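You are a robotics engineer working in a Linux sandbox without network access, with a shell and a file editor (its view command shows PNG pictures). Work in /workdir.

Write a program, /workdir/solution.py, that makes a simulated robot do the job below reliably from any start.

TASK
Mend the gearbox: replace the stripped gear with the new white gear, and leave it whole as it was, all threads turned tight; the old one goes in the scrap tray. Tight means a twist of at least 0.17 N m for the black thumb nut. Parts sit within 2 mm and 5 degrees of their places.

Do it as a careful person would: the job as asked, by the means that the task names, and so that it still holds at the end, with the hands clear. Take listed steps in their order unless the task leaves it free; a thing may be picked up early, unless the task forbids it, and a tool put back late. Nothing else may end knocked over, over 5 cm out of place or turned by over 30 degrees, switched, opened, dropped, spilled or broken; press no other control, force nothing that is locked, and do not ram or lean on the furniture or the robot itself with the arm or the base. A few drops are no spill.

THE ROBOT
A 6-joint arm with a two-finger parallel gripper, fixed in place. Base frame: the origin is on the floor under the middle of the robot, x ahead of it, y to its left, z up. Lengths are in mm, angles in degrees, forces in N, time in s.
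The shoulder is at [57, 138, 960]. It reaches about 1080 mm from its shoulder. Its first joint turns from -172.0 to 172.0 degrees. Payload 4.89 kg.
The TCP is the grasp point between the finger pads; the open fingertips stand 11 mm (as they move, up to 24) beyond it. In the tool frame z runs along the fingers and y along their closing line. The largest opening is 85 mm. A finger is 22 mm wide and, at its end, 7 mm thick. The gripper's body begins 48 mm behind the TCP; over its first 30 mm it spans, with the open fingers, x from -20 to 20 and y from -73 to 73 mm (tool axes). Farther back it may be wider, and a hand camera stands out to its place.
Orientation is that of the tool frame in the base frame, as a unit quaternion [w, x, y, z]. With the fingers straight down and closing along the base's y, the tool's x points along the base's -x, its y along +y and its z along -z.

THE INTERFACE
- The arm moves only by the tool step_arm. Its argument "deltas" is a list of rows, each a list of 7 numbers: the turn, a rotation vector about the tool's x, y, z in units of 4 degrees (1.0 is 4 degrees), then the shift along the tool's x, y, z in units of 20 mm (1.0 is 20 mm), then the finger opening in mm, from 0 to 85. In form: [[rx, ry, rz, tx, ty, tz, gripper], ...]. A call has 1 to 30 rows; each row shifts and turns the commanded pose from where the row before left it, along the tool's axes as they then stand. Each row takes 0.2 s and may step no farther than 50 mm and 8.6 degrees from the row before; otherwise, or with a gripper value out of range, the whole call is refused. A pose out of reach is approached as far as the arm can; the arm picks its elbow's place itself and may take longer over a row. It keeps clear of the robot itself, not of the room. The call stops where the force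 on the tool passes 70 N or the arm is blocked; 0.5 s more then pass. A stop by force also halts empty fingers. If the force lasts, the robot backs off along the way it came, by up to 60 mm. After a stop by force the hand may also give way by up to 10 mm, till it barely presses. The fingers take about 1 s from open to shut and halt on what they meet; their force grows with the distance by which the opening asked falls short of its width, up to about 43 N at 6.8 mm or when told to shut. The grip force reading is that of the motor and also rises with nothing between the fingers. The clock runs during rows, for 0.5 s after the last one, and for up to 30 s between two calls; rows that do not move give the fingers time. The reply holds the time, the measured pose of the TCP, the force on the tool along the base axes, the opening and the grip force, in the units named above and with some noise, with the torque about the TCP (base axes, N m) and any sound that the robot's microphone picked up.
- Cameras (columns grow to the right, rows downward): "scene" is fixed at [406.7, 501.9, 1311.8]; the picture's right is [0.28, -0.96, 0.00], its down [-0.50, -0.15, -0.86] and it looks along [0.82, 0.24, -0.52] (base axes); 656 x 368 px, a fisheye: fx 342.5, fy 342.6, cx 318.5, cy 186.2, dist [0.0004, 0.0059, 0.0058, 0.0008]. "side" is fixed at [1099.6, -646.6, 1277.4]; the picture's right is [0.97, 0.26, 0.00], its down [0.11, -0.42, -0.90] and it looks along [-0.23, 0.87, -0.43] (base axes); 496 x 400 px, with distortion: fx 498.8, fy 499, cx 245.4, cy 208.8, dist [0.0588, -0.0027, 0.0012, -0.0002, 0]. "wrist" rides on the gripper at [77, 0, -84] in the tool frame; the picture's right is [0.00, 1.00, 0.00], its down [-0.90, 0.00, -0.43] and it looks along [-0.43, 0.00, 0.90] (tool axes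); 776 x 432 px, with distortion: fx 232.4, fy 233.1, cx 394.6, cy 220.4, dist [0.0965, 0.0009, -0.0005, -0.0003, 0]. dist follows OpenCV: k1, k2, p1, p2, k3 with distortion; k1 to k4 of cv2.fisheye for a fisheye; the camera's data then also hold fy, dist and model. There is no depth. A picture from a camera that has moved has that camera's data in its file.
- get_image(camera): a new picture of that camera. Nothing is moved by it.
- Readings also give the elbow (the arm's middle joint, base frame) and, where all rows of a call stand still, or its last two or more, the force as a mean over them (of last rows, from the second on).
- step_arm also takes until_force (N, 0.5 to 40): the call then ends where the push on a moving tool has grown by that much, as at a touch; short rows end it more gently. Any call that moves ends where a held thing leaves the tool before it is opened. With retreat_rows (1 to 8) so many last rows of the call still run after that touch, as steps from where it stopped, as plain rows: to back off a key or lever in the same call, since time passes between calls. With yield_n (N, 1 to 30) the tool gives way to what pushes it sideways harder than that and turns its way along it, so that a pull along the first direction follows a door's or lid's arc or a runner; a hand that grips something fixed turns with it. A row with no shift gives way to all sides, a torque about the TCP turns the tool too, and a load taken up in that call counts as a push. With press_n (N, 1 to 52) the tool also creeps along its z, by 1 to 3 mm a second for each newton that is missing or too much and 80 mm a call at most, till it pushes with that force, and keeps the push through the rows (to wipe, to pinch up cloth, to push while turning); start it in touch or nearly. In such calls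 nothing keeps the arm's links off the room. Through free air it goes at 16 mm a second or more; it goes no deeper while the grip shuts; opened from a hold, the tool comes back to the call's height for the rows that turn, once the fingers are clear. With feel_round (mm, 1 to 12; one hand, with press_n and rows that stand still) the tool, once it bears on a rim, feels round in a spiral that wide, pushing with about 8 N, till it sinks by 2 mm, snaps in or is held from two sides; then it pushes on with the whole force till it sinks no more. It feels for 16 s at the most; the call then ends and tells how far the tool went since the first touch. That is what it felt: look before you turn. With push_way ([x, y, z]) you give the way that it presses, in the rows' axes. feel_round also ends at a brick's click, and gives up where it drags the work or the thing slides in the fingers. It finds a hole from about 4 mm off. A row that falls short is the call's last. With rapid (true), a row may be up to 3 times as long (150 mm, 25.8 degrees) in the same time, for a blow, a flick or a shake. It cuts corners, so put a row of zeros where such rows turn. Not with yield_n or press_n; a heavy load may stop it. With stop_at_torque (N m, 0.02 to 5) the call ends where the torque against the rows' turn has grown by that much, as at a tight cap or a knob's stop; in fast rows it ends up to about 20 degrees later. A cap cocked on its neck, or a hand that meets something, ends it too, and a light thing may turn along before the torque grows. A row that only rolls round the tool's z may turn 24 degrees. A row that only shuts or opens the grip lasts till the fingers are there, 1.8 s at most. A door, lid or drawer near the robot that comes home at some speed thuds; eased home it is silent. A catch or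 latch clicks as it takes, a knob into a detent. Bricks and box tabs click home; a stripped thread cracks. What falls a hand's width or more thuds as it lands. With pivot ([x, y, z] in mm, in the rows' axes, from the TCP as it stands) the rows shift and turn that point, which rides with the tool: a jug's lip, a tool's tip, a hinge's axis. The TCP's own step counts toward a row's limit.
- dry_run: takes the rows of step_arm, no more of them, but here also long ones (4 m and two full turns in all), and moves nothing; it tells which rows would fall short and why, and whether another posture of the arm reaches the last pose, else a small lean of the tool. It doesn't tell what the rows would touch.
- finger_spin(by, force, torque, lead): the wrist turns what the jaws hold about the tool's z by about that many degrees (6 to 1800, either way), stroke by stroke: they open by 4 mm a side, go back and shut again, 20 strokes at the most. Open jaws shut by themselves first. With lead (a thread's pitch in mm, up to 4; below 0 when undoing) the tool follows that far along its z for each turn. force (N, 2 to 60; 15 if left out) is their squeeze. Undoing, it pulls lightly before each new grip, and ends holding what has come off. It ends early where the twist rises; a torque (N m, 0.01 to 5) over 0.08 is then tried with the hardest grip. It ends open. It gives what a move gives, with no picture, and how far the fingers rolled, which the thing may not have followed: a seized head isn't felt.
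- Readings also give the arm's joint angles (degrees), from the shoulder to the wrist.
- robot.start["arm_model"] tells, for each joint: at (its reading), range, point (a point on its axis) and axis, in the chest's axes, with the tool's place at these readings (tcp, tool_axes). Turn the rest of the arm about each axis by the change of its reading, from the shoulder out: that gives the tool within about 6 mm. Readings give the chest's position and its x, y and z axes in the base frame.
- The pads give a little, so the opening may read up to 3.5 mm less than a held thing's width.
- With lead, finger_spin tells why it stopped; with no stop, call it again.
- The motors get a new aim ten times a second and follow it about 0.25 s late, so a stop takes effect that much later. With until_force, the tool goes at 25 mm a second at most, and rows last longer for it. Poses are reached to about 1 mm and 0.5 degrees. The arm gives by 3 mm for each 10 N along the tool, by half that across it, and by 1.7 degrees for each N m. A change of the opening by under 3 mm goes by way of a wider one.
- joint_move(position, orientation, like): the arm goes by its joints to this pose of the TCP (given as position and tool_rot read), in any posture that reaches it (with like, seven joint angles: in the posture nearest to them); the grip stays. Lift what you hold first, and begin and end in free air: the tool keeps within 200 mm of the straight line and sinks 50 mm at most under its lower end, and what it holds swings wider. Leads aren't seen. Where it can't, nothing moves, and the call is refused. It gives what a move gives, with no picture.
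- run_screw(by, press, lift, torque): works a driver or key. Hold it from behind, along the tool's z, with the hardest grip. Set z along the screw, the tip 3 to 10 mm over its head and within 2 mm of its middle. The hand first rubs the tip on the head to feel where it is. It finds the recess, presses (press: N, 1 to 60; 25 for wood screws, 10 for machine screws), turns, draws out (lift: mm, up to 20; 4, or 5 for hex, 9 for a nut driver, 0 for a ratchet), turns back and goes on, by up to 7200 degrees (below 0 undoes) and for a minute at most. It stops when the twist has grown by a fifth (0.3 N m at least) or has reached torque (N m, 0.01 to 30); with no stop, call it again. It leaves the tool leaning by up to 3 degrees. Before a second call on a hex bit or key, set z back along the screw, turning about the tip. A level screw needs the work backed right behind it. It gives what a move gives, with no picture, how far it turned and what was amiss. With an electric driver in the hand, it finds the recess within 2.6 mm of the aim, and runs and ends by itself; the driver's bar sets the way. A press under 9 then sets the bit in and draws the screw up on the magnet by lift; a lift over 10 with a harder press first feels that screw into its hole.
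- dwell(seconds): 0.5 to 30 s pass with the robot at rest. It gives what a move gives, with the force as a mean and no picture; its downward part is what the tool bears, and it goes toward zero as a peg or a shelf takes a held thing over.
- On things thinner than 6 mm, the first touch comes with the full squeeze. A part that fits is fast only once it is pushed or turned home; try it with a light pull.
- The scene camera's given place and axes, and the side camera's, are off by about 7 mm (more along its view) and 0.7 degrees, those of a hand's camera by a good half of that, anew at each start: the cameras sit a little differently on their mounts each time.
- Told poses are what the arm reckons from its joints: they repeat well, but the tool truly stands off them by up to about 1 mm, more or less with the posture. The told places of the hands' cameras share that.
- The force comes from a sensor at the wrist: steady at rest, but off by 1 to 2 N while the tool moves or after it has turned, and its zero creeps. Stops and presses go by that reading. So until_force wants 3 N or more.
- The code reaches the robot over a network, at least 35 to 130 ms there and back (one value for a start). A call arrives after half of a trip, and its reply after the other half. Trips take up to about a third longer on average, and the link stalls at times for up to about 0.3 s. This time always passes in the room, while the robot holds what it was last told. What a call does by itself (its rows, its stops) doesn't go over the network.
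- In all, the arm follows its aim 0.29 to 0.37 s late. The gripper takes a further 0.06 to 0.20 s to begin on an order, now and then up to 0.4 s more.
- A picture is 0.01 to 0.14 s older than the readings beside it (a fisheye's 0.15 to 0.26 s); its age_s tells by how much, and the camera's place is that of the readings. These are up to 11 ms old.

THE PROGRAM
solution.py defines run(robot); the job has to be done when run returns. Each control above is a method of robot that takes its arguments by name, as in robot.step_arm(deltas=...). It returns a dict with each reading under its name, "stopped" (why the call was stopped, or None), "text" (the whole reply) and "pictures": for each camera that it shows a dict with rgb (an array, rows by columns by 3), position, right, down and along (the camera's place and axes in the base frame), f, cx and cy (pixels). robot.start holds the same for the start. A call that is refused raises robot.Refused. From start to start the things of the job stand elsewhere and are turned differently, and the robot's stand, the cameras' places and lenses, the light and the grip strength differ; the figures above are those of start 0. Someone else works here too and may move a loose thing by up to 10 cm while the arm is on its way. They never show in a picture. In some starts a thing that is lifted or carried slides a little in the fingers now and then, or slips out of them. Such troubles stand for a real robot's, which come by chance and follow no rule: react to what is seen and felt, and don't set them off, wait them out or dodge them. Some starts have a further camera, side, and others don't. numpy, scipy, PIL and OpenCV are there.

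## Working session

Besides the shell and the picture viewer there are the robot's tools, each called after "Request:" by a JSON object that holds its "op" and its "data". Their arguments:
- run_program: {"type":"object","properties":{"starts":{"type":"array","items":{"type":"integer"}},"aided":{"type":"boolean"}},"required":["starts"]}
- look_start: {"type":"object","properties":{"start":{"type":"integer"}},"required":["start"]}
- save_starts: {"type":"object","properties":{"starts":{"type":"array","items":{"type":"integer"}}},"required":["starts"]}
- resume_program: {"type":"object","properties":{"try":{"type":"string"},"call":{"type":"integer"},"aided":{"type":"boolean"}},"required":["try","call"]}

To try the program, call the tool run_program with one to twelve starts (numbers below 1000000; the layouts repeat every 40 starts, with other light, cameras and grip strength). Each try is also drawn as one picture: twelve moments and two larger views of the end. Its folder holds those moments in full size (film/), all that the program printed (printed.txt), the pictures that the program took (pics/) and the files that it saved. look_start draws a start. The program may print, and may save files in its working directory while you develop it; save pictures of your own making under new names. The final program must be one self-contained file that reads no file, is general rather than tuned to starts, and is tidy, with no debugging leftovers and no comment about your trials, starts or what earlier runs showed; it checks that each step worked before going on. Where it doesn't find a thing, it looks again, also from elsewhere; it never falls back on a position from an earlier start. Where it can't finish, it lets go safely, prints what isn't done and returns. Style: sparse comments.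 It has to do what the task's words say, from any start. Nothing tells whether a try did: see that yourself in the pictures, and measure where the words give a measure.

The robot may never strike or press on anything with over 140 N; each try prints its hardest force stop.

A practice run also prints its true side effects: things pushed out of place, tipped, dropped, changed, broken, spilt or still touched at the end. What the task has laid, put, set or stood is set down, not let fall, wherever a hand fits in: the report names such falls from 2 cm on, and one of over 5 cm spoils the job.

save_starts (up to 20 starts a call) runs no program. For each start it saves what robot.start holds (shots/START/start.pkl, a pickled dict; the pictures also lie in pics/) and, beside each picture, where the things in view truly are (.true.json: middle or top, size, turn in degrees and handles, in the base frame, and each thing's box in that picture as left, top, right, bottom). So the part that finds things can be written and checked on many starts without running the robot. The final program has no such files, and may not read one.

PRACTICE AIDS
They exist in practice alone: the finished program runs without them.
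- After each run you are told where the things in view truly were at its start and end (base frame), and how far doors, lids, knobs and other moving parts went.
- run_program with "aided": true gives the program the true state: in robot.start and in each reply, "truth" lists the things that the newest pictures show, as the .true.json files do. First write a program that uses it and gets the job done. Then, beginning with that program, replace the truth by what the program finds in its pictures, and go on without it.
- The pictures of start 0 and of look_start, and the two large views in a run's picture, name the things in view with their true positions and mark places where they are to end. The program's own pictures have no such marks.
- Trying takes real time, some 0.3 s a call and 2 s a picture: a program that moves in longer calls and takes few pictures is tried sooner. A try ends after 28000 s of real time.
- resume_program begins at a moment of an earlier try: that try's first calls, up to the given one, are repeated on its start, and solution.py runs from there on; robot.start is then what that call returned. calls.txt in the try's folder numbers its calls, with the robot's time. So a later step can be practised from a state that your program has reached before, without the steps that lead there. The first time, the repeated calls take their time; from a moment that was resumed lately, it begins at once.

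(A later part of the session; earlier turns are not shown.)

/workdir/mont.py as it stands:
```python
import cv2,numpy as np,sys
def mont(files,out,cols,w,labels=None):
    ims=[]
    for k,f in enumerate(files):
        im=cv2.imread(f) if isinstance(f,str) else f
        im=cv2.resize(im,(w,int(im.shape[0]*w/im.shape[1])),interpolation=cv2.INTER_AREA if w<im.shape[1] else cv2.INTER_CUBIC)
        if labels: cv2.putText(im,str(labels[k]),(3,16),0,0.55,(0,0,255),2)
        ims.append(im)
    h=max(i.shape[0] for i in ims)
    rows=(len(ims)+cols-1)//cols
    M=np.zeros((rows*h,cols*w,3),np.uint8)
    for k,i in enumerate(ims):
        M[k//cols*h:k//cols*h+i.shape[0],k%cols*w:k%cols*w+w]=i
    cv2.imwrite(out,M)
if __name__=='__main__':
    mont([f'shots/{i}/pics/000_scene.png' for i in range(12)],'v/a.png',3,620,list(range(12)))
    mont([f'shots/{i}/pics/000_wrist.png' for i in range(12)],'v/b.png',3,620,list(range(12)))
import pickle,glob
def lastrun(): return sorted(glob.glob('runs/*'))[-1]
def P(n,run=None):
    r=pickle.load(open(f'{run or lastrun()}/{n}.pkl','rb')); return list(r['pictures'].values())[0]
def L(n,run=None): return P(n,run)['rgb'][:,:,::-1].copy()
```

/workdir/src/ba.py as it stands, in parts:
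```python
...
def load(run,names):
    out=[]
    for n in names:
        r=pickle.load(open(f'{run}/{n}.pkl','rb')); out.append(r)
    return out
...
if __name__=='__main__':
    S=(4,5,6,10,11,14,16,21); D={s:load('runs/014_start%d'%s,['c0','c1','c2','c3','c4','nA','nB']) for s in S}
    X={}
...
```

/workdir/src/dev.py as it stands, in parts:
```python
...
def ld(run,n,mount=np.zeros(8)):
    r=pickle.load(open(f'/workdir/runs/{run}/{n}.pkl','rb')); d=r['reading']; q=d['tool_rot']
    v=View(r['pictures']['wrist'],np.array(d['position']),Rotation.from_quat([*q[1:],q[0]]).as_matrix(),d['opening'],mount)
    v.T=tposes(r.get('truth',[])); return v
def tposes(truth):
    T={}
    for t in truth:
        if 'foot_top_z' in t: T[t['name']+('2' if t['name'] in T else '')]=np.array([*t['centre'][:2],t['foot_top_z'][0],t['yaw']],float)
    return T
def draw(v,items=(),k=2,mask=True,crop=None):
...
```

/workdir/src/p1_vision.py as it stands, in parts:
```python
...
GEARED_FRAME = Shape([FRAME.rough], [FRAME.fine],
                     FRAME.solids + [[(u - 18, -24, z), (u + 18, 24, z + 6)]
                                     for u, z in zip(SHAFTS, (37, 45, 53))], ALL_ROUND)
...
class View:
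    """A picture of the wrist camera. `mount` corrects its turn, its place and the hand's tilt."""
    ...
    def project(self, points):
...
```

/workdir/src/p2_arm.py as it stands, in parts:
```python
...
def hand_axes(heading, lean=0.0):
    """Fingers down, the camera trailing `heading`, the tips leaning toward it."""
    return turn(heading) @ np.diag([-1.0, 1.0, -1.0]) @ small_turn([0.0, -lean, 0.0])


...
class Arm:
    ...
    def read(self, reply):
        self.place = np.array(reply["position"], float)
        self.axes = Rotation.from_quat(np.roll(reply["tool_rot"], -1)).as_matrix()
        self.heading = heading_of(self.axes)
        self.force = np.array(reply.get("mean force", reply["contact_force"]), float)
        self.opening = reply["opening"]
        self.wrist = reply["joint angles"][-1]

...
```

```bash
cd /workdir; cat >> src/dev.py <<'E'
def lv(run,n):
    run=glob.glob('/workdir/runs/'+run)[-1]
    p,h,a,o,m,t=pickle.load(open(f'{run}/v{n}.pkl','rb')); p['rgb']=cv2.imdecode(p['rgb'],1); v=View(p,h,a,o,m); v.T=tposes(t); v.truth=t; v.n=n; return v
def vns(run): return sorted(int(f.split('/v')[-1][:-4]) for f in glob.glob(glob.glob('/workdir/runs/'+run)[-1]+'/v*.pkl'))
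E
grep -v "   \. " runs/015_start3/log.txt | grep -v "= fit \|TRUE" | cut -c1-170 | sed -n 1,112p
```

```text
0 0 STEP 0
8 15 > search gearbox spot_frame [754.32 445.36 750.   315.87]
10 20   = search gearbox spot_frame [754.32 445.36 750.   315.87] -> (v10 [743.9  445.15 750.   315.98])
25 40   = fit_mount (v12 v14 v16 v19 v21 v23 v25) S280 [743.9  445.15 750.   315.98] -> ([ 0.29 -0.12  0.04  3.61 -4.55  4.1  -0.05  0.03] [748.37 444.81 750.   315.86] 0
25 40 STEP 1
25 40 > transfer thumb nut-85 park
25 40 > take_out thumb nut-85
28 44   = track_frame -> v28
30 47   = frame_stands v30 -> True
39 57   = measure_held thumb nut-85 v39 [687.2  504.1  820.   315.93] -> ([687.33 504.17 820.   315.93] 1.00)
39 57   = note_grip thumb nut-85 [687.2  504.1  820.   315.93] -> [687.33 504.17 820.   315.93]
39 57 > unscrew thumb nut-84
62 116   = on_thread -> True
68 131   = on_thread -> False
70 133 > park thumb nut-84
70 133   = parking_place thumb nut-84 0.00 -> [609.33 408.17 750.   300.93]
77 147 STEP 2
77 147 > transfer thumb nut+85 park
77 147 > take_out thumb nut+85
79 149   = track_frame -> v79
81 150   = frame_stands v81 -> True
87 158   = measure_held thumb nut+85 v87 [809.05 385.59 820.   315.95] -> ([809.68 386.07 820.   315.95] 1.00)
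87 158   = note_grip thumb nut+85 [809.05 385.59 820.   315.95] -> [809.68 386.07 820.   315.95]
87 158 > unscrew thumb nut+85
110 215   = on_thread -> True
116 230   = on_thread -> False
118 232 > park thumb nut+85
118 232   = parking_place thumb nut+85 0.00 -> [773.68 272.07 750.   315.95]
125 245 STEP 3
125 245 > transfer cover park
125 245 > take_out cover
127 246   = track_frame -> v127
129 248   = frame_stands v129 -> True
137 257   = measure_held cover v137 [747.68 443.99 817.   315.71] -> ([747.5  444.11 817.   315.65] 0.96)
137 257   = note_grip cover [747.68 443.99 817.   315.71] -> [747.5  444.11 817.   315.65]
139 260 > park cover
139 260   = parking_place cover 0.00 -> [693.5  312.11 750.   285.71]
146 271 STEP 4
146 271 > transfer green gear park
146 271 > take_out green gear
148 273   = track_frame -> v148
150 274   = frame_stands v150 -> True
156 281   = measure_held green gear v156 [780.37 411.78 803.   315.37] -> ([779.53 407.7  803.   308.  ] 0.56)
156 281   = note_grip green gear [780.37 411.78 803.   315.37] -> [779.53 407.7  803.   308.  ]
158 284 > park green gear
158 284   = parking_place green gear 0.00 -> [870.37 315.78 750.   255.37]
165 296 STEP 5
165 296 > transfer blue gear park
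165 296 > take_out blue gear
167 298   = track_frame -> v167
169 300   = frame_stands v169 -> True
173 304   = measure_held blue gear v173 [755.59 435.86 795.   315.21] -> ([755.06 431.48 795.   320.79] 0.60)
173 304   = note_grip blue gear [755.59 435.86 795.   315.21] -> [755.06 431.48 795.   320.79]
175 308 > park blue gear
175 308   = parking_place blue gear 0.00 -> [641.59 615.86 750.   390.21]
182 320 STEP 6
182 320 > transfer stripped gear scrap
182 320 > take_out stripped gear
184 322 > search gearbox spot_frame [747.57 443.82 750.   315.21]
233 408   = search gearbox spot_frame [747.57 443.82 750.   315.21] -> (v233 [748.2  443.91 750.   315.39])
235 410   = track_frame -> v235
237 412   = frame_stands v237 -> True
245 421   = measure_held stripped gear v245 [731.01 459.98 787.   315.15] -> ([729.54 455.85 787.   320.98] 0.92)
245 421   = note_grip stripped gear [731.01 459.98 787.   315.15] -> [729.54 455.85 787.   320.98]
247 426 > scrap stripped gear
247 426 > search scrap tray spot_tray [847.47 195.   750.    47.22]
249 429   = search scrap tray spot_tray [847.47 195.   750.    47.22] -> (v249 [834.77 200.27 750.    47.42])
256 439 STEP 7
256 439 > transfer white gear fit_part
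256 439 > pick_up white gear
256 439 > search white gear <lambda> [572.6  541.   752.    -1.94]
258 443   = search white gear <lambda> [572.6  541.   752.    -1.94] -> (v258 [566.8  540.   752.    -2.14])
258 443   = pinion_yaw v258 [566.8  540.   752.    -2.14] -> 102.86
268 455   = measure_held white gear v268 [566.99 539.92 753.54 103.43] -> ([566.52 540.69 753.54 103.72] 1.00)
268 455   = note_grip white gear [566.99 539.92 753.54 103.43] -> [566.52 540.69 753.54 103.72]
269 457 > fit_part white gear
271 460   = measure_held white gear v271 [731.17 459.23 844.63 -44.48] -> ([731.35 458.23 844.63 -42.6 ] 1.00)
271 460 !! Askew @bring_over:987 (white gear)
271 460 > park white gear
271 460   = parking_place white gear 0.00 -> [563.01 681.98 750.   390.15]
278 472 > pick_up white gear
278 472 > search white gear <lambda> [563.25 682.27 749.33  30.71]
280 475   = search white gear <lambda> [563.25 682.27 749.33  30.71] -> (v280 [562.65 681.67 752.     2.78])
280 475   = pinion_yaw v280 [562.65 681.67 752.     2.78] -> 137.78
290 487   = measure_held white gear v290 [562.65 681.5  750.08 138.38] -> ([563.27 681.39 750.08 137.89] 1.00)
290 487   = note_grip white gear [562.65 681.5  750.08 138.38] -> [563.27 681.39 750.08 137.89]
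291 488 > fit_part white gear
293 491   = measure_held white gear v293 [731.98 459.38 844.58  60.6 ] -> ([732.46 459.29 844.58  60.46] 1.00)
293 491   = frame_stands v293 -> True
293 491   = bring_over white gear -> 315.50
300 500 > push_home white gear [731.01 459.98 787.  ] 315.50
305 509 STEP 8
305 509 > transfer blue gear fit_part
305 509 > pick_up blue gear
305 509 > search blue gear <lambda> [646.59 614.4  750.05 395.69]
307 510   = search blue gear <lambda> [646.59 614.4  750.05 395.69] -> (v307 [641.79 616.4  752.     0.69])
307 510   = pinion_yaw v307 [641.79 616.4  752.     0.69] -> 30.69
315 520   = measure_held blue gear v315 [641.71 616.15 749.75  31.  ] -> ([642.51 615.38 749.75  30.67] 1.00)
315 520   = note_grip blue gear [641.71 616.15 749.75  31.  ] -> [642.51 615.38 749.75  30.67]
316 522 > fit_part blue gear
318 524   = measure_held blue gear v318 [755.47 435.51 847.36 -43.98] -> ([756.17 435.16 847.36 -43.29] 1.00)
318 524   = frame_stands v318 -> True
318 524   = bring_over blue gear -> 316.50
325 533 > push_home blue gear [755.43 435.68 795.  ] 316.50
330 542 STEP 9
330 542 > transfer green gear fit_part
330 542 > pick_up green gear
330 542 > search green gear <lambda> [866.1  314.01 749.99 247.82]
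332 544   = search green gear <lambda> [866.1  314.01 749.99 247.82] -> (v332 [870.3  315.21 752.     1.95])
342 557   = measure_held green gear v342 [870.37 315.24 749.16   1.48] -> ([870.88 315.78 749.16   1.7 ] 1.00)
342 557   = note_grip green gear [870.37 315.24 749.16   1.48] -> [870.88 315.78 749.16   1.7 ]
343 558 > fit_part green gear
```

```bash
cd /workdir && cat > /tmp/t.py <<'E'
exec(open('/workdir/src/dev.py').read())
ims=[];lab=[]
for n in (39,156,173,245,268,271,342,345,364,367):
    v=lv('015*',n); ims.append(draw(v,k=4,mask=False,crop=(v.hand+v.hand_axes@[0,0,22],110))); lab.append(n)
mont(ims,'v/a.png',5,390,lab)
A=cv2.imread('v/a.png')
p=np.array([747.57,443.82,750,315.21])
mont([draw(lv('015*',n),[(GEARED_FRAME,p)],k=3)[:1100,700:1680] for n in (167,184)],'v/b.png',2,975)
cv2.imwrite('v/a.png',np.vstack([A,cv2.imread('v/b.png')]))
E
python /tmp/t.py; grep "^\(34[0-5]\|184\|167\|148\) " runs/015_start3/log.txt | cut -c1-190
```

```text
148 273    TRUE gearbox cover (693.0, 312.0, 750.0, -74.0, 0)
148 273   = fit (v148) S168 [747.68 443.99 750.   315.71] -> ([747.82 443.92 750.23 315.37] 0.66)
148 273   = track_frame -> v148
167 298    TRUE green gear (870.0, 316.0, 750.0, -103.0, 0)
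167 298   = fit (v167) S168 [747.82 443.92 750.   315.37] -> ([747.57 443.82 750.29 315.21] 0.83)
167 298   = track_frame -> v167
184 322    TRUE blue gear (642.0, 617.0, 750.0, 31.0, 0)
184 322   = fit (v184) S168 [747.57 443.82 750.   315.21] -> ([747.81 443.63 750.47 315.12] 0.58)
184 322 > search gearbox spot_frame [747.57 443.82 750.   315.21]
340 555       . lower 7 (870.60 315.80 780.20) q6 -79.50 F [-0.4, 0.3, 0.2] T [0.0, -0.07, 0.03] o 29.60 0.00  
341 557       . grip 1 (870.50 315.80 780.30) q6 -79.50 F [-0.33, 0.21, 0.43] T [-0.02, -0.05, 0.04] o 13.60 38.40  
342 557    TRUE green gear (871.0, 316.0, 750.0, -104.0, 0)
342 557   = fit (v342) S24 [870.37 315.64 749.16   1.48] -> ([870.88 315.78 749.16   1.48] 1.00)
342 557   = measure_held green gear v342 [870.37 315.24 749.16   1.48] -> ([870.88 315.78 749.16   1.7 ] 1.00)
342 557   = note_grip green gear [870.37 315.24 749.16   1.48] -> [870.88 315.78 749.16   1.7 ]
343 558       . level 5 (870.90 315.80 885.10) q6 -79.50 F [0.2, 0.2, -0.5] T [-0.02, 0.03, 0.0] o 13.60 19.60  
343 558 > fit_part green gear
344 561       . go 11 (780.10 411.40 885.80) q6 65.30 F [1.59, -3.2, 2.19] T [0.39, 0.32, -0.11] o 13.60 38.50  
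345 561    TRUE green gear (780.0, 411.0, 855.0, 119.0, 0)
345 561   = fit (v345) S24 [ 780.71  410.02  854.66 -135.17] -> ([ 780.74  409.85  854.66 -135.17] 1.00)
345 561   = measure_held green gear v345 [ 779.91  411.22  854.66 -135.17] -> ([ 780.74  409.85  854.66 -128.01] 1.00)
345 561 !! Askew @bring_over:987 (green gear)
345 561 > park green gear
345 561   = parking_place green gear 0.00 -> [869.85 315.38 750.   270.15]
```

View /workdir/v/a.png

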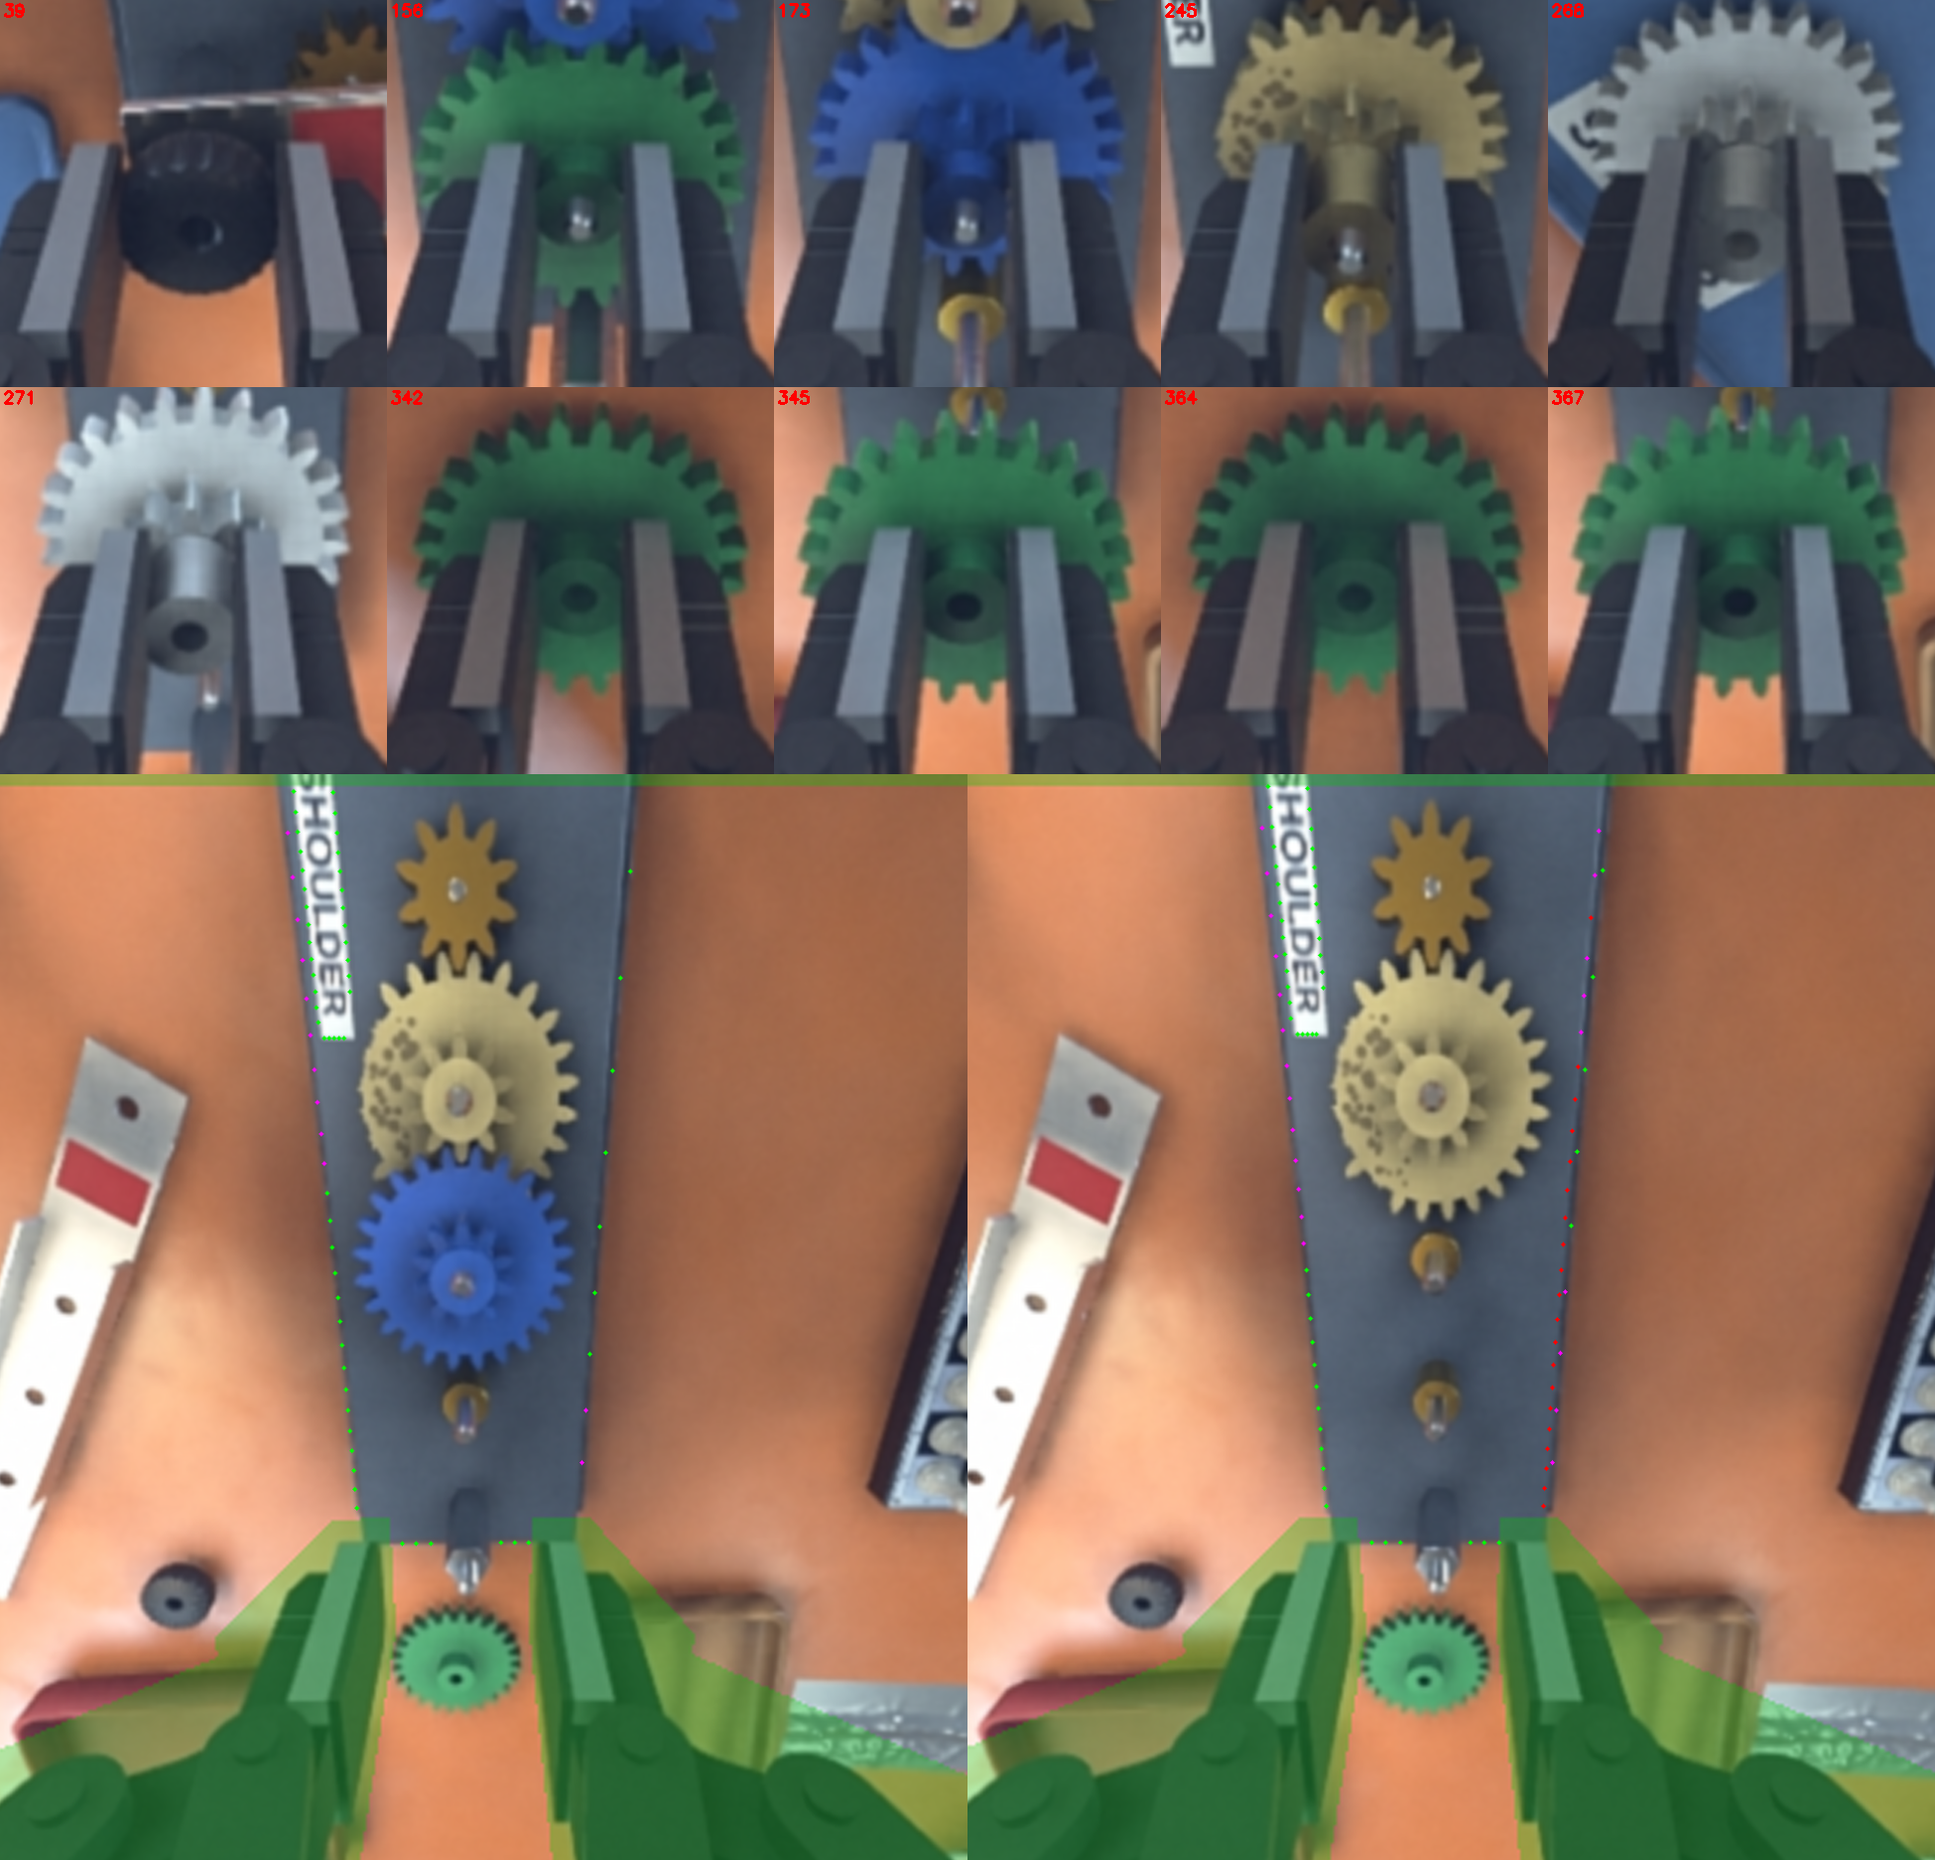

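```bash
cd /workdir && cat > /tmp/t.py <<'E'
exec(open('/workdir/src/dev.py').read())
import re
q6={}
for l in open('runs/015_start3/log.txt'):
    m=re.match(r'(\d+) .* \. (\w+) .*q6 (\S+) F (.*) T (.*) o (.*)',l)
    if m: q6[int(m[1])+1]=m.groups()[1:]
ref=None
for n in vns('015*'):
    v=lv('015*',n); o=float(q6[n][4].split()[0])
    if not 12<o<15: continue
    g=np.log(v.rgb.mean(2)+10); g=np.hypot(cv2.Sobel(g,-1,1,0),cv2.Sobel(g,-1,0,1)); g=np.float32(g/(g+.3))
    if ref is None: ref=g
    out=[]
    for y0,y1,x0,x1 in ((245,320,345,372),(245,320,405,435),(330,410,300,360),(330,410,420,480)):
        r=cv2.matchTemplate(g[y0-6:y1+6,x0-6:x1+6],ref[y0:y1,x0:x1],cv2.TM_CCOEFF_NORMED); r=cv2.resize(r,None,fx=10,fy=10,interpolation=cv2.INTER_CUBIC); i=np.unravel_index(r.argmax(),r.shape); out+=[i[1]/10-6.45,i[0]/10-6.45]
    print(n,q6[n][:2],(v.told_eye-v.hand)@v.hand_axes,v.project(v.hand+v.hand_axes@[0,0,22]),np.round(out,1))
E
python /tmp/t.py
```

```text
156 ('grip', '65.00') [ 76.16  -0.56 -84.4 ] [388.68 272.6 ] [-0.  0.  0.  0. -0.  0.  0.  0.]
160 ('go', '117.10') [ 75.67   0.23 -84.29] [387.08 272.72] [-0.  -0.  -0.  -0.  -0.   0.1 -0.   0. ]
173 ('grip', '67.50') [ 76.55  -0.72 -84.27] [388.97 273.21] [-0.   0.1  0.   0.   0.   0.   0.   0. ]
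177 ('go', '7.60') [ 77.69  -0.68 -84.37] [389.36 274.53] [-0.  -0.  -0.   0.1 -0.2  0.1 -0.2  0. ]
245 ('grip', '69.50') [ 76.1   -1.23 -84.3 ] [389.49 272.83] [-0.2  0.   0.1  0.1 -0.   0.   0.2  0. ]
249 ('go', '45.40') [ 76.62  -0.5  -84.02] [388.16 273.58] [-0.2  0.   0.  -0.  -0.2 -0.   0.2  0.1]
251 ('go', '49.80') [ 76.4   -0.85 -84.22] [388.85 273.03] [-0.2  0.   0.   0.  -0.2 -0.   0.2  0.1]
268 ('grip', '-66.60') [ 77.33   0.49 -84.36] [387.59 274.55] [ 0.5  0.1 -0.5  0.3  0.5  0.  -0.8 -0. ]
271 ('go', '70.30') [ 76.42  -0.53 -84.34] [388.93 273.22] [ 0.8 -0.2 -0.7 -0.2  0.8 -0.2 -0.8 -0. ]
273 ('go', '14.60') [ 77.49  -0.54 -84.3 ] [389.1  274.53] [ 0.6 -0.2 -0.8 -0.   0.5  0.1 -0.8  0. ]
290 ('grip', '11.40') [ 77.47  -0.66 -84.31] [389.42 274.49] [ 0.5 -0.2 -0.5  0.2  0.5  0.  -0.5  0. ]
293 ('go', '69.10') [ 76.41  -0.5  -84.17] [388.51 273.38] [ 0.5 -0.  -0.5  0.   0.5 -0.  -0.5 -0. ]
315 ('grip', '6.50') [ 77.39  -0.73 -84.23] [389.38 274.59] [-0.  -0.  -0.  -0.  -0.2  0.1 -0.2 -0. ]
318 ('go', '66.40') [ 75.96  -1.   -83.99] [389.13 273.43] [-0.   0.  -0.  -0.2 -0.  -0.   0.   0. ]
342 ('grip', '-79.50') [ 77.93   0.17 -83.99] [388.37 275.73] [ 0.3  0.3 -0.5 -0.   0.5 -0.  -0.8 -0. ]
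345 ('go', '65.30') [ 76.23  -0.83 -84.26] [388.92 273.29] [ 0.5  0.1 -0.5 -0.2  0.6 -0.2 -0.5  0. ]
347 ('go', '102.10') [ 75.98  -0.14 -84.41] [388.   272.76] [ 0.5  0.  -0.5 -0.2  0.6 -0.  -0.7  0. ]
364 ('grip', '-92.30') [ 77.55   0.37 -84.15] [387.87 274.97] [ 0.3  0.3 -0.5  0.1  0.3 -0.  -0.7 -0. ]
367 ('go', '65.60') [ 76.72  -0.77 -84.24] [388.81 273.75] [ 0.3  0.2 -0.5  0.   0.5 -0.2 -0.5 -0. ]
369 ('go', '102.40') [ 75.8   -0.18 -84.2 ] [387.65 272.92] [ 0.5 -0.  -0.5  0.1  0.5  0.  -0.5  0. ]
384 ('grip', '-77.70') [ 77.94   0.18 -84.48] [388.18 275.31] [ 0.5  0.2 -0.7 -0.   0.5 -0.  -0.9 -0.2]
387 ('go', '65.80') [ 76.13  -0.76 -84.33] [388.99 272.76] [ 0.5  0.  -0.5 -0.   0.6 -0.  -0.7  0. ]
389 ('go', '102.40') [ 76.   -0.4 -84.2] [388.4  273.25] [ 0.6 -0.2 -0.5  0.   0.6  0.  -0.7  0. ]
406 ('grip', '-79.10') [ 77.84   0.1  -84.29] [388.03 275.51] [ 0.5  0.2 -0.7 -0.2  0.6 -0.2 -1.  -0.2]
409 ('go', '65.90') [ 76.5   -0.78 -84.14] [388.66 273.44] [ 0.5  0.  -0.5 -0.2  0.8 -0.2 -0.7  0. ]
411 ('go', '102.40') [ 75.9   -0.44 -84.1 ] [388.14 273.22] [ 0.6 -0.2 -0.7 -0.2  0.6  0.  -0.7  0.1]
427 ('grip', '-77.90') [ 77.92   0.22 -84.39] [388.01 275.56] [ 0.5 -0.4 -0.5 -0.2  0.5 -0.  -0.8 -0.2]
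430 ('go', '65.30') [ 76.29  -0.73 -84.14] [388.81 273.3 ] [ 0.5 -0.2 -0.5 -0.2  0.5 -0.  -0.5  0. ]
432 ('go', '101.90') [ 76.3   -0.28 -84.16] [388.01 273.58] [ 0.5 -0.4 -0.5 -0.   0.5  0.  -0.5  0. ]
```

```bash
cd /workdir && cat > /tmp/t.py <<'E'
exec(open('/workdir/src/dev.py').read())
def rep(V):
    C=Rotation.from_matrix([v.hand_axes.T@v.told_axes for v in V]).mean().as_matrix()
    d=np.array([np.r_[v.told_eye-v.hand-v.told_axes@C.T@[77,0,-84], Rotation.from_matrix(v.told_axes@C.T@v.hand_axes.T).as_rotvec(degrees=True)] for v in V])
    X=np.array([np.r_[1,(v.hand-V[5].hand)/100] for v in V]); c=np.linalg.lstsq(X,d,rcond=None)[0]
    print(Rotation.from_matrix(C).as_euler('ZXY',degrees=True),'mean',d.mean(0),'sd',d.std(0),(d-X@c).std(0))
rep([lv('015*',n) for n in vns('015*')])
for s in (4,5,6,10,11,14,16,21): rep([ld('014_start%d'%s,n) for n in 's0 s1 s2 c0 c1 c2 c3 c4 nA nB tray w0 w1'.split()])
E
python /tmp/t.py; awk '$1>=31 && $1<=77' runs/015_start3/log.txt | grep "  \. " | cut -c1-150 | sed 's/      \. / /'
```

```text
[ 90.03 -25.5    0.05] mean [-0.02 -0.83  0.21  0.06 -0.12 -0.  ] sd [0.19 0.19 0.21 0.05 0.06 0.05] [0.19 0.19 0.19 0.05 0.06 0.05]
[ 90.03 -25.49   0.  ] mean [ 0.72 -0.41  0.28 -0.   -0.01  0.  ] sd [0.15 0.19 0.13 0.05 0.04 0.04] [0.14 0.09 0.11 0.04 0.03 0.03]
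[ 89.93 -25.48  -0.03] mean [-0.34 -0.67  0.24 -0.01  0.04 -0.  ] sd [0.21 0.2  0.19 0.04 0.04 0.03] [0.19 0.17 0.18 0.03 0.04 0.02]
[ 90.01 -25.47  -0.01] mean [-1.06 -0.16  0.24 -0.07  0.07  0.  ] sd [0.16 0.23 0.2  0.06 0.04 0.06] [0.13 0.17 0.17 0.05 0.02 0.05]
[ 89.99 -25.49   0.  ] mean [ 0.13  1.08  0.22 -0.04 -0.02  0.  ] sd [0.14 0.14 0.21 0.03 0.03 0.05] [0.12 0.14 0.2  0.03 0.03 0.04]
[ 89.97 -25.49  -0.04] mean [ 0.71 -0.75  0.21 -0.03  0.    0.  ] sd [0.16 0.16 0.12 0.05 0.05 0.06] [0.14 0.15 0.12 0.04 0.05 0.04]
[ 89.99 -25.48  -0.05] mean [-0.56  0.68  0.23 -0.05  0.02 -0.  ] sd [0.19 0.19 0.15 0.05 0.04 0.06] [0.17 0.17 0.14 0.03 0.02 0.06]
[ 90.05 -25.42   0.  ] mean [ 0.76  0.63  0.39  0.01  0.02 -0.  ] sd [0.19 0.23 0.17 0.04 0.05 0.04] [0.19 0.14 0.16 0.04 0.04 0.03]
[ 89.97 -25.43   0.  ] mean [-0.85 -0.24  0.29  0.03  0.06 -0.  ] sd [0.14 0.2  0.12 0.04 0.07 0.05] [0.1  0.16 0.12 0.04 0.06 0.04]
31 48  roll 4 (687.00 503.50 871.20) q6 168.10 F [1.3, -2.8, 2.2] T [0.3, 0.25, -0.11] o 38.30 0.10  
32 49  level 1 (687.10 503.80 866.30) q6 168.10 F [1.1, -2.8, 2.3] T [0.34, 0.24, -0.1] o 38.30 0.10  
33 50  settle 2 (687.10 503.60 867.40) q6 168.10 F [1.1, -2.8, 2.4] T [0.33, 0.23, -0.09] o 38.30 0.10  
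34 52  settle 2 (687.20 503.60 866.30) q6 168.20 F [1.1, -2.6, 2.3] T [0.31, 0.23, -0.1] o 38.30 0.00  
35 53  settle 2 (687.00 504.40 867.60) q6 168.20 F [1.3, -3.1, 2.2] T [0.39, 0.28, -0.11] o 38.30 0.00  
36 54  settle 2 (687.00 504.40 867.60) q6 168.20 F [1.5, -2.8, 2.2] T [0.33, 0.3, -0.1] o 38.30 0.10  
37 56  lower 7 (687.50 504.30 846.60) q6 168.10 F [-0.3, 0.3, 0.2] T [-0.08, -0.06, 0.01] o 38.30 0.00  
38 57  grip 1 (687.20 504.60 846.60) q6 168.10 F [-0.85, 0.88, 0.38] T [-0.1, -0.07, -0.01] o 24.10 38.60  
40 61  roll 15 (687.00 504.60 847.40) q6 -168.20 F [-6.5, 6.6, -3.2] T [-0.72, -0.6, 0.2] o 24.10 38.80  
41 63  grip 1 (688.20 504.70 847.40) q6 -168.30 F [-3.91, 5.89, -3.66] T [-0.72, -0.62, 0.22] o 32.80 0.00  
42 66  roll 15 (687.50 504.30 847.10) q6 168.20 F [-0.2, 0.0, 0.1] T [-0.02, -0.04, -0.01] o 32.80 0.10  
43 68  grip 1 (687.30 504.60 847.10) q6 168.20 F [-0.59, 0.55, 0.4] T [0.1, 0.04, -0.03] o 23.50 39.20  
44 71  roll 15 (687.00 504.80 848.10) q6 -168.10 F [-6.4, 6.5, -5.9] T [-0.81, -0.62, 0.21] o 23.20 38.50  
45 73  grip 1 (687.00 504.80 848.10) q6 -168.30 F [-2.92, 5.82, -4.13] T [-0.64, -0.56, 0.24] o 33.10 0.00  
46 77  roll 15 (687.80 504.30 848.10) q6 168.20 F [-0.5, 0.1, -0.1] T [-0.04, -0.07, -0.02] o 33.10 0.00  
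47 78  grip 1 (687.40 504.80 848.00) q6 168.20 F [-1.12, 0.94, 0.04] T [0.03, -0.06, -0.02] o 23.50 38.80  
48 82  roll 15 (687.60 504.30 848.80) q6 -167.90 F [-3.0, 7.3, -6.9] T [-0.66, -0.59, 0.23] o 23.50 38.70  
49 83  grip 1 (687.80 504.20 849.70) q6 -167.80 F [-3.2, 5.74, -4.31] T [-0.64, -0.63, 0.22] o 33.10 0.00  
50 87  roll 15 (687.80 504.30 848.60) q6 168.10 F [0.6, 0.2, 0.5] T [-0.06, 0.06, -0.03] o 33.10 0.20  
51 88  grip 1 (687.50 504.60 848.80) q6 168.10 F [-0.61, 0.99, 0.07] T [-0.05, 0.02, -0.02] o 23.50 38.90  
52 92  roll 15 (687.50 504.40 849.70) q6 -168.30 F [-2.9, 6.9, -6.2] T [-0.77, -0.57, 0.21] o 23.50 38.90  
53 93  grip 1 (687.40 504.60 850.50) q6 -168.20 F [-3.0, 6.13, -4.25] T [-0.73, -0.57, 0.24] o 32.80 0.20  
54 97  roll 15 (687.90 504.80 849.70) q6 168.10 F [0.2, 0.3, -0.1] T [-0.05, 0.01, 0.0] o 32.80 0.00  
55 98  grip 1 (687.60 505.10 849.80) q6 168.00 F [-0.48, 0.79, 0.31] T [0.02, 0.02, -0.02] o 24.10 38.90  
56 102  roll 15 (687.50 504.80 850.50) q6 -168.00 F [-3.3, 6.9, -3.9] T [-0.72, -0.57, 0.21] o 24.10 38.80  
57 103  grip 1 (687.50 504.80 850.50) q6 -168.00 F [-3.11, 6.46, -4.1] T [-0.78, -0.6, 0.22] o 32.80 0.00  
58 106  roll 15 (687.90 504.40 850.10) q6 168.20 F [-0.1, -0.1, 0.4] T [-0.01, -0.01, -0.01] o 32.80 0.00  
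59 108  grip 1 (687.50 505.00 850.20) q6 168.20 F [-1.4, 1.48, 0.61] T [0.0, -0.03, 0.0] o 23.50 39.30  
60 112  roll 15 (687.10 504.40 851.00) q6 -168.20 F [-3.8, 8.2, -6.6] T [-0.67, -0.62, 0.26] o 23.50 38.80  
61 114  feel 5 (687.10 504.30 851.00) q6 -168.20 F [-4.32, 8.17, -6.75] T [-0.7, -0.56, 0.24] o 23.50 38.80  
62 116  feel 5 (687.70 504.20 852.10) q6 -168.20 F [-3.3, 6.11, -9.61] T [-0.64, -0.55, 0.2] o 23.50 38.90  
63 119  grip 1 (687.40 504.60 849.70) q6 -168.10 F [-3.06, 6.24, -3.76] T [-0.69, -0.56, 0.22] o 32.80 0.00  
64 123  roll 15 (687.40 504.20 851.20) q6 168.10 F [-0.3, 0.1, 0.7] T [-0.03, -0.06, 0.0] o 32.80 0.00  
65 124  grip 1 (687.10 504.50 851.30) q6 168.00 F [-0.75, 0.83, 0.61] T [0.03, 0.0, 0.0] o 23.20 38.90  
66 128  roll 15 (687.40 504.20 851.90) q6 -168.00 F [-2.9, 6.2, -3.9] T [-0.73, -0.56, 0.22] o 23.20 38.50  
67 130  feel 5 (687.40 504.20 851.90) q6 -167.90 F [-2.87, 5.97, -3.9] T [-0.69, -0.56, 0.21] o 23.20 38.40  
68 131  feel 5 (687.30 504.40 854.00) q6 -167.90 F [-2.83, 6.17, -3.91] T [-0.73, -0.59, 0.23] o 23.20 38.80  
69 132  take_out 2 (687.30 504.30 862.50) q6 -167.90 F [-0.1, -0.1, -0.3] T [0.0, -0.01, -0.04] o 23.20 38.70  
70 133  level 1 (687.30 504.00 885.00) q6 -167.90 F [0.0, 0.0, 0.0] T [-0.03, -0.01, -0.01] o 23.20 38.70  
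71 138  go 16 (609.40 407.40 885.30) q6 84.30 F [1.97, -4.69, 2.69] T [0.57, 0.39, -0.18] o 23.20 38.40  
73 139  level 4 (609.70 407.60 806.00) q6 84.30 F [1.8, -4.9, 3.0] T [0.54, 0.37, -0.18] o 23.20 39.10  
74 142  lower 10 (609.50 407.50 779.50) q6 84.30 F [0.4, -0.4, 0.0] T [0.06, 0.07, -0.01] o 23.20 38.70  
75 144  lower 9 (609.30 407.70 776.70) q6 84.30 F [0.2, 0.2, 0.4] T [-0.04, 0.01, 0.01] o 23.20 38.80 stopped in row 6: the force on the tool c
76 145  grip 1 (609.30 407.70 776.60) q6 84.30 F [-0.04, 0.16, 0.1] T [-0.02, -0.01, 0.03] o 38.30 0.00  
77 147  level 5 (609.40 407.40 886.10) q6 84.30 F [-0.3, 0.5, -0.6] T [-0.08, -0.03, -0.01] o 38.30 0.00  
```

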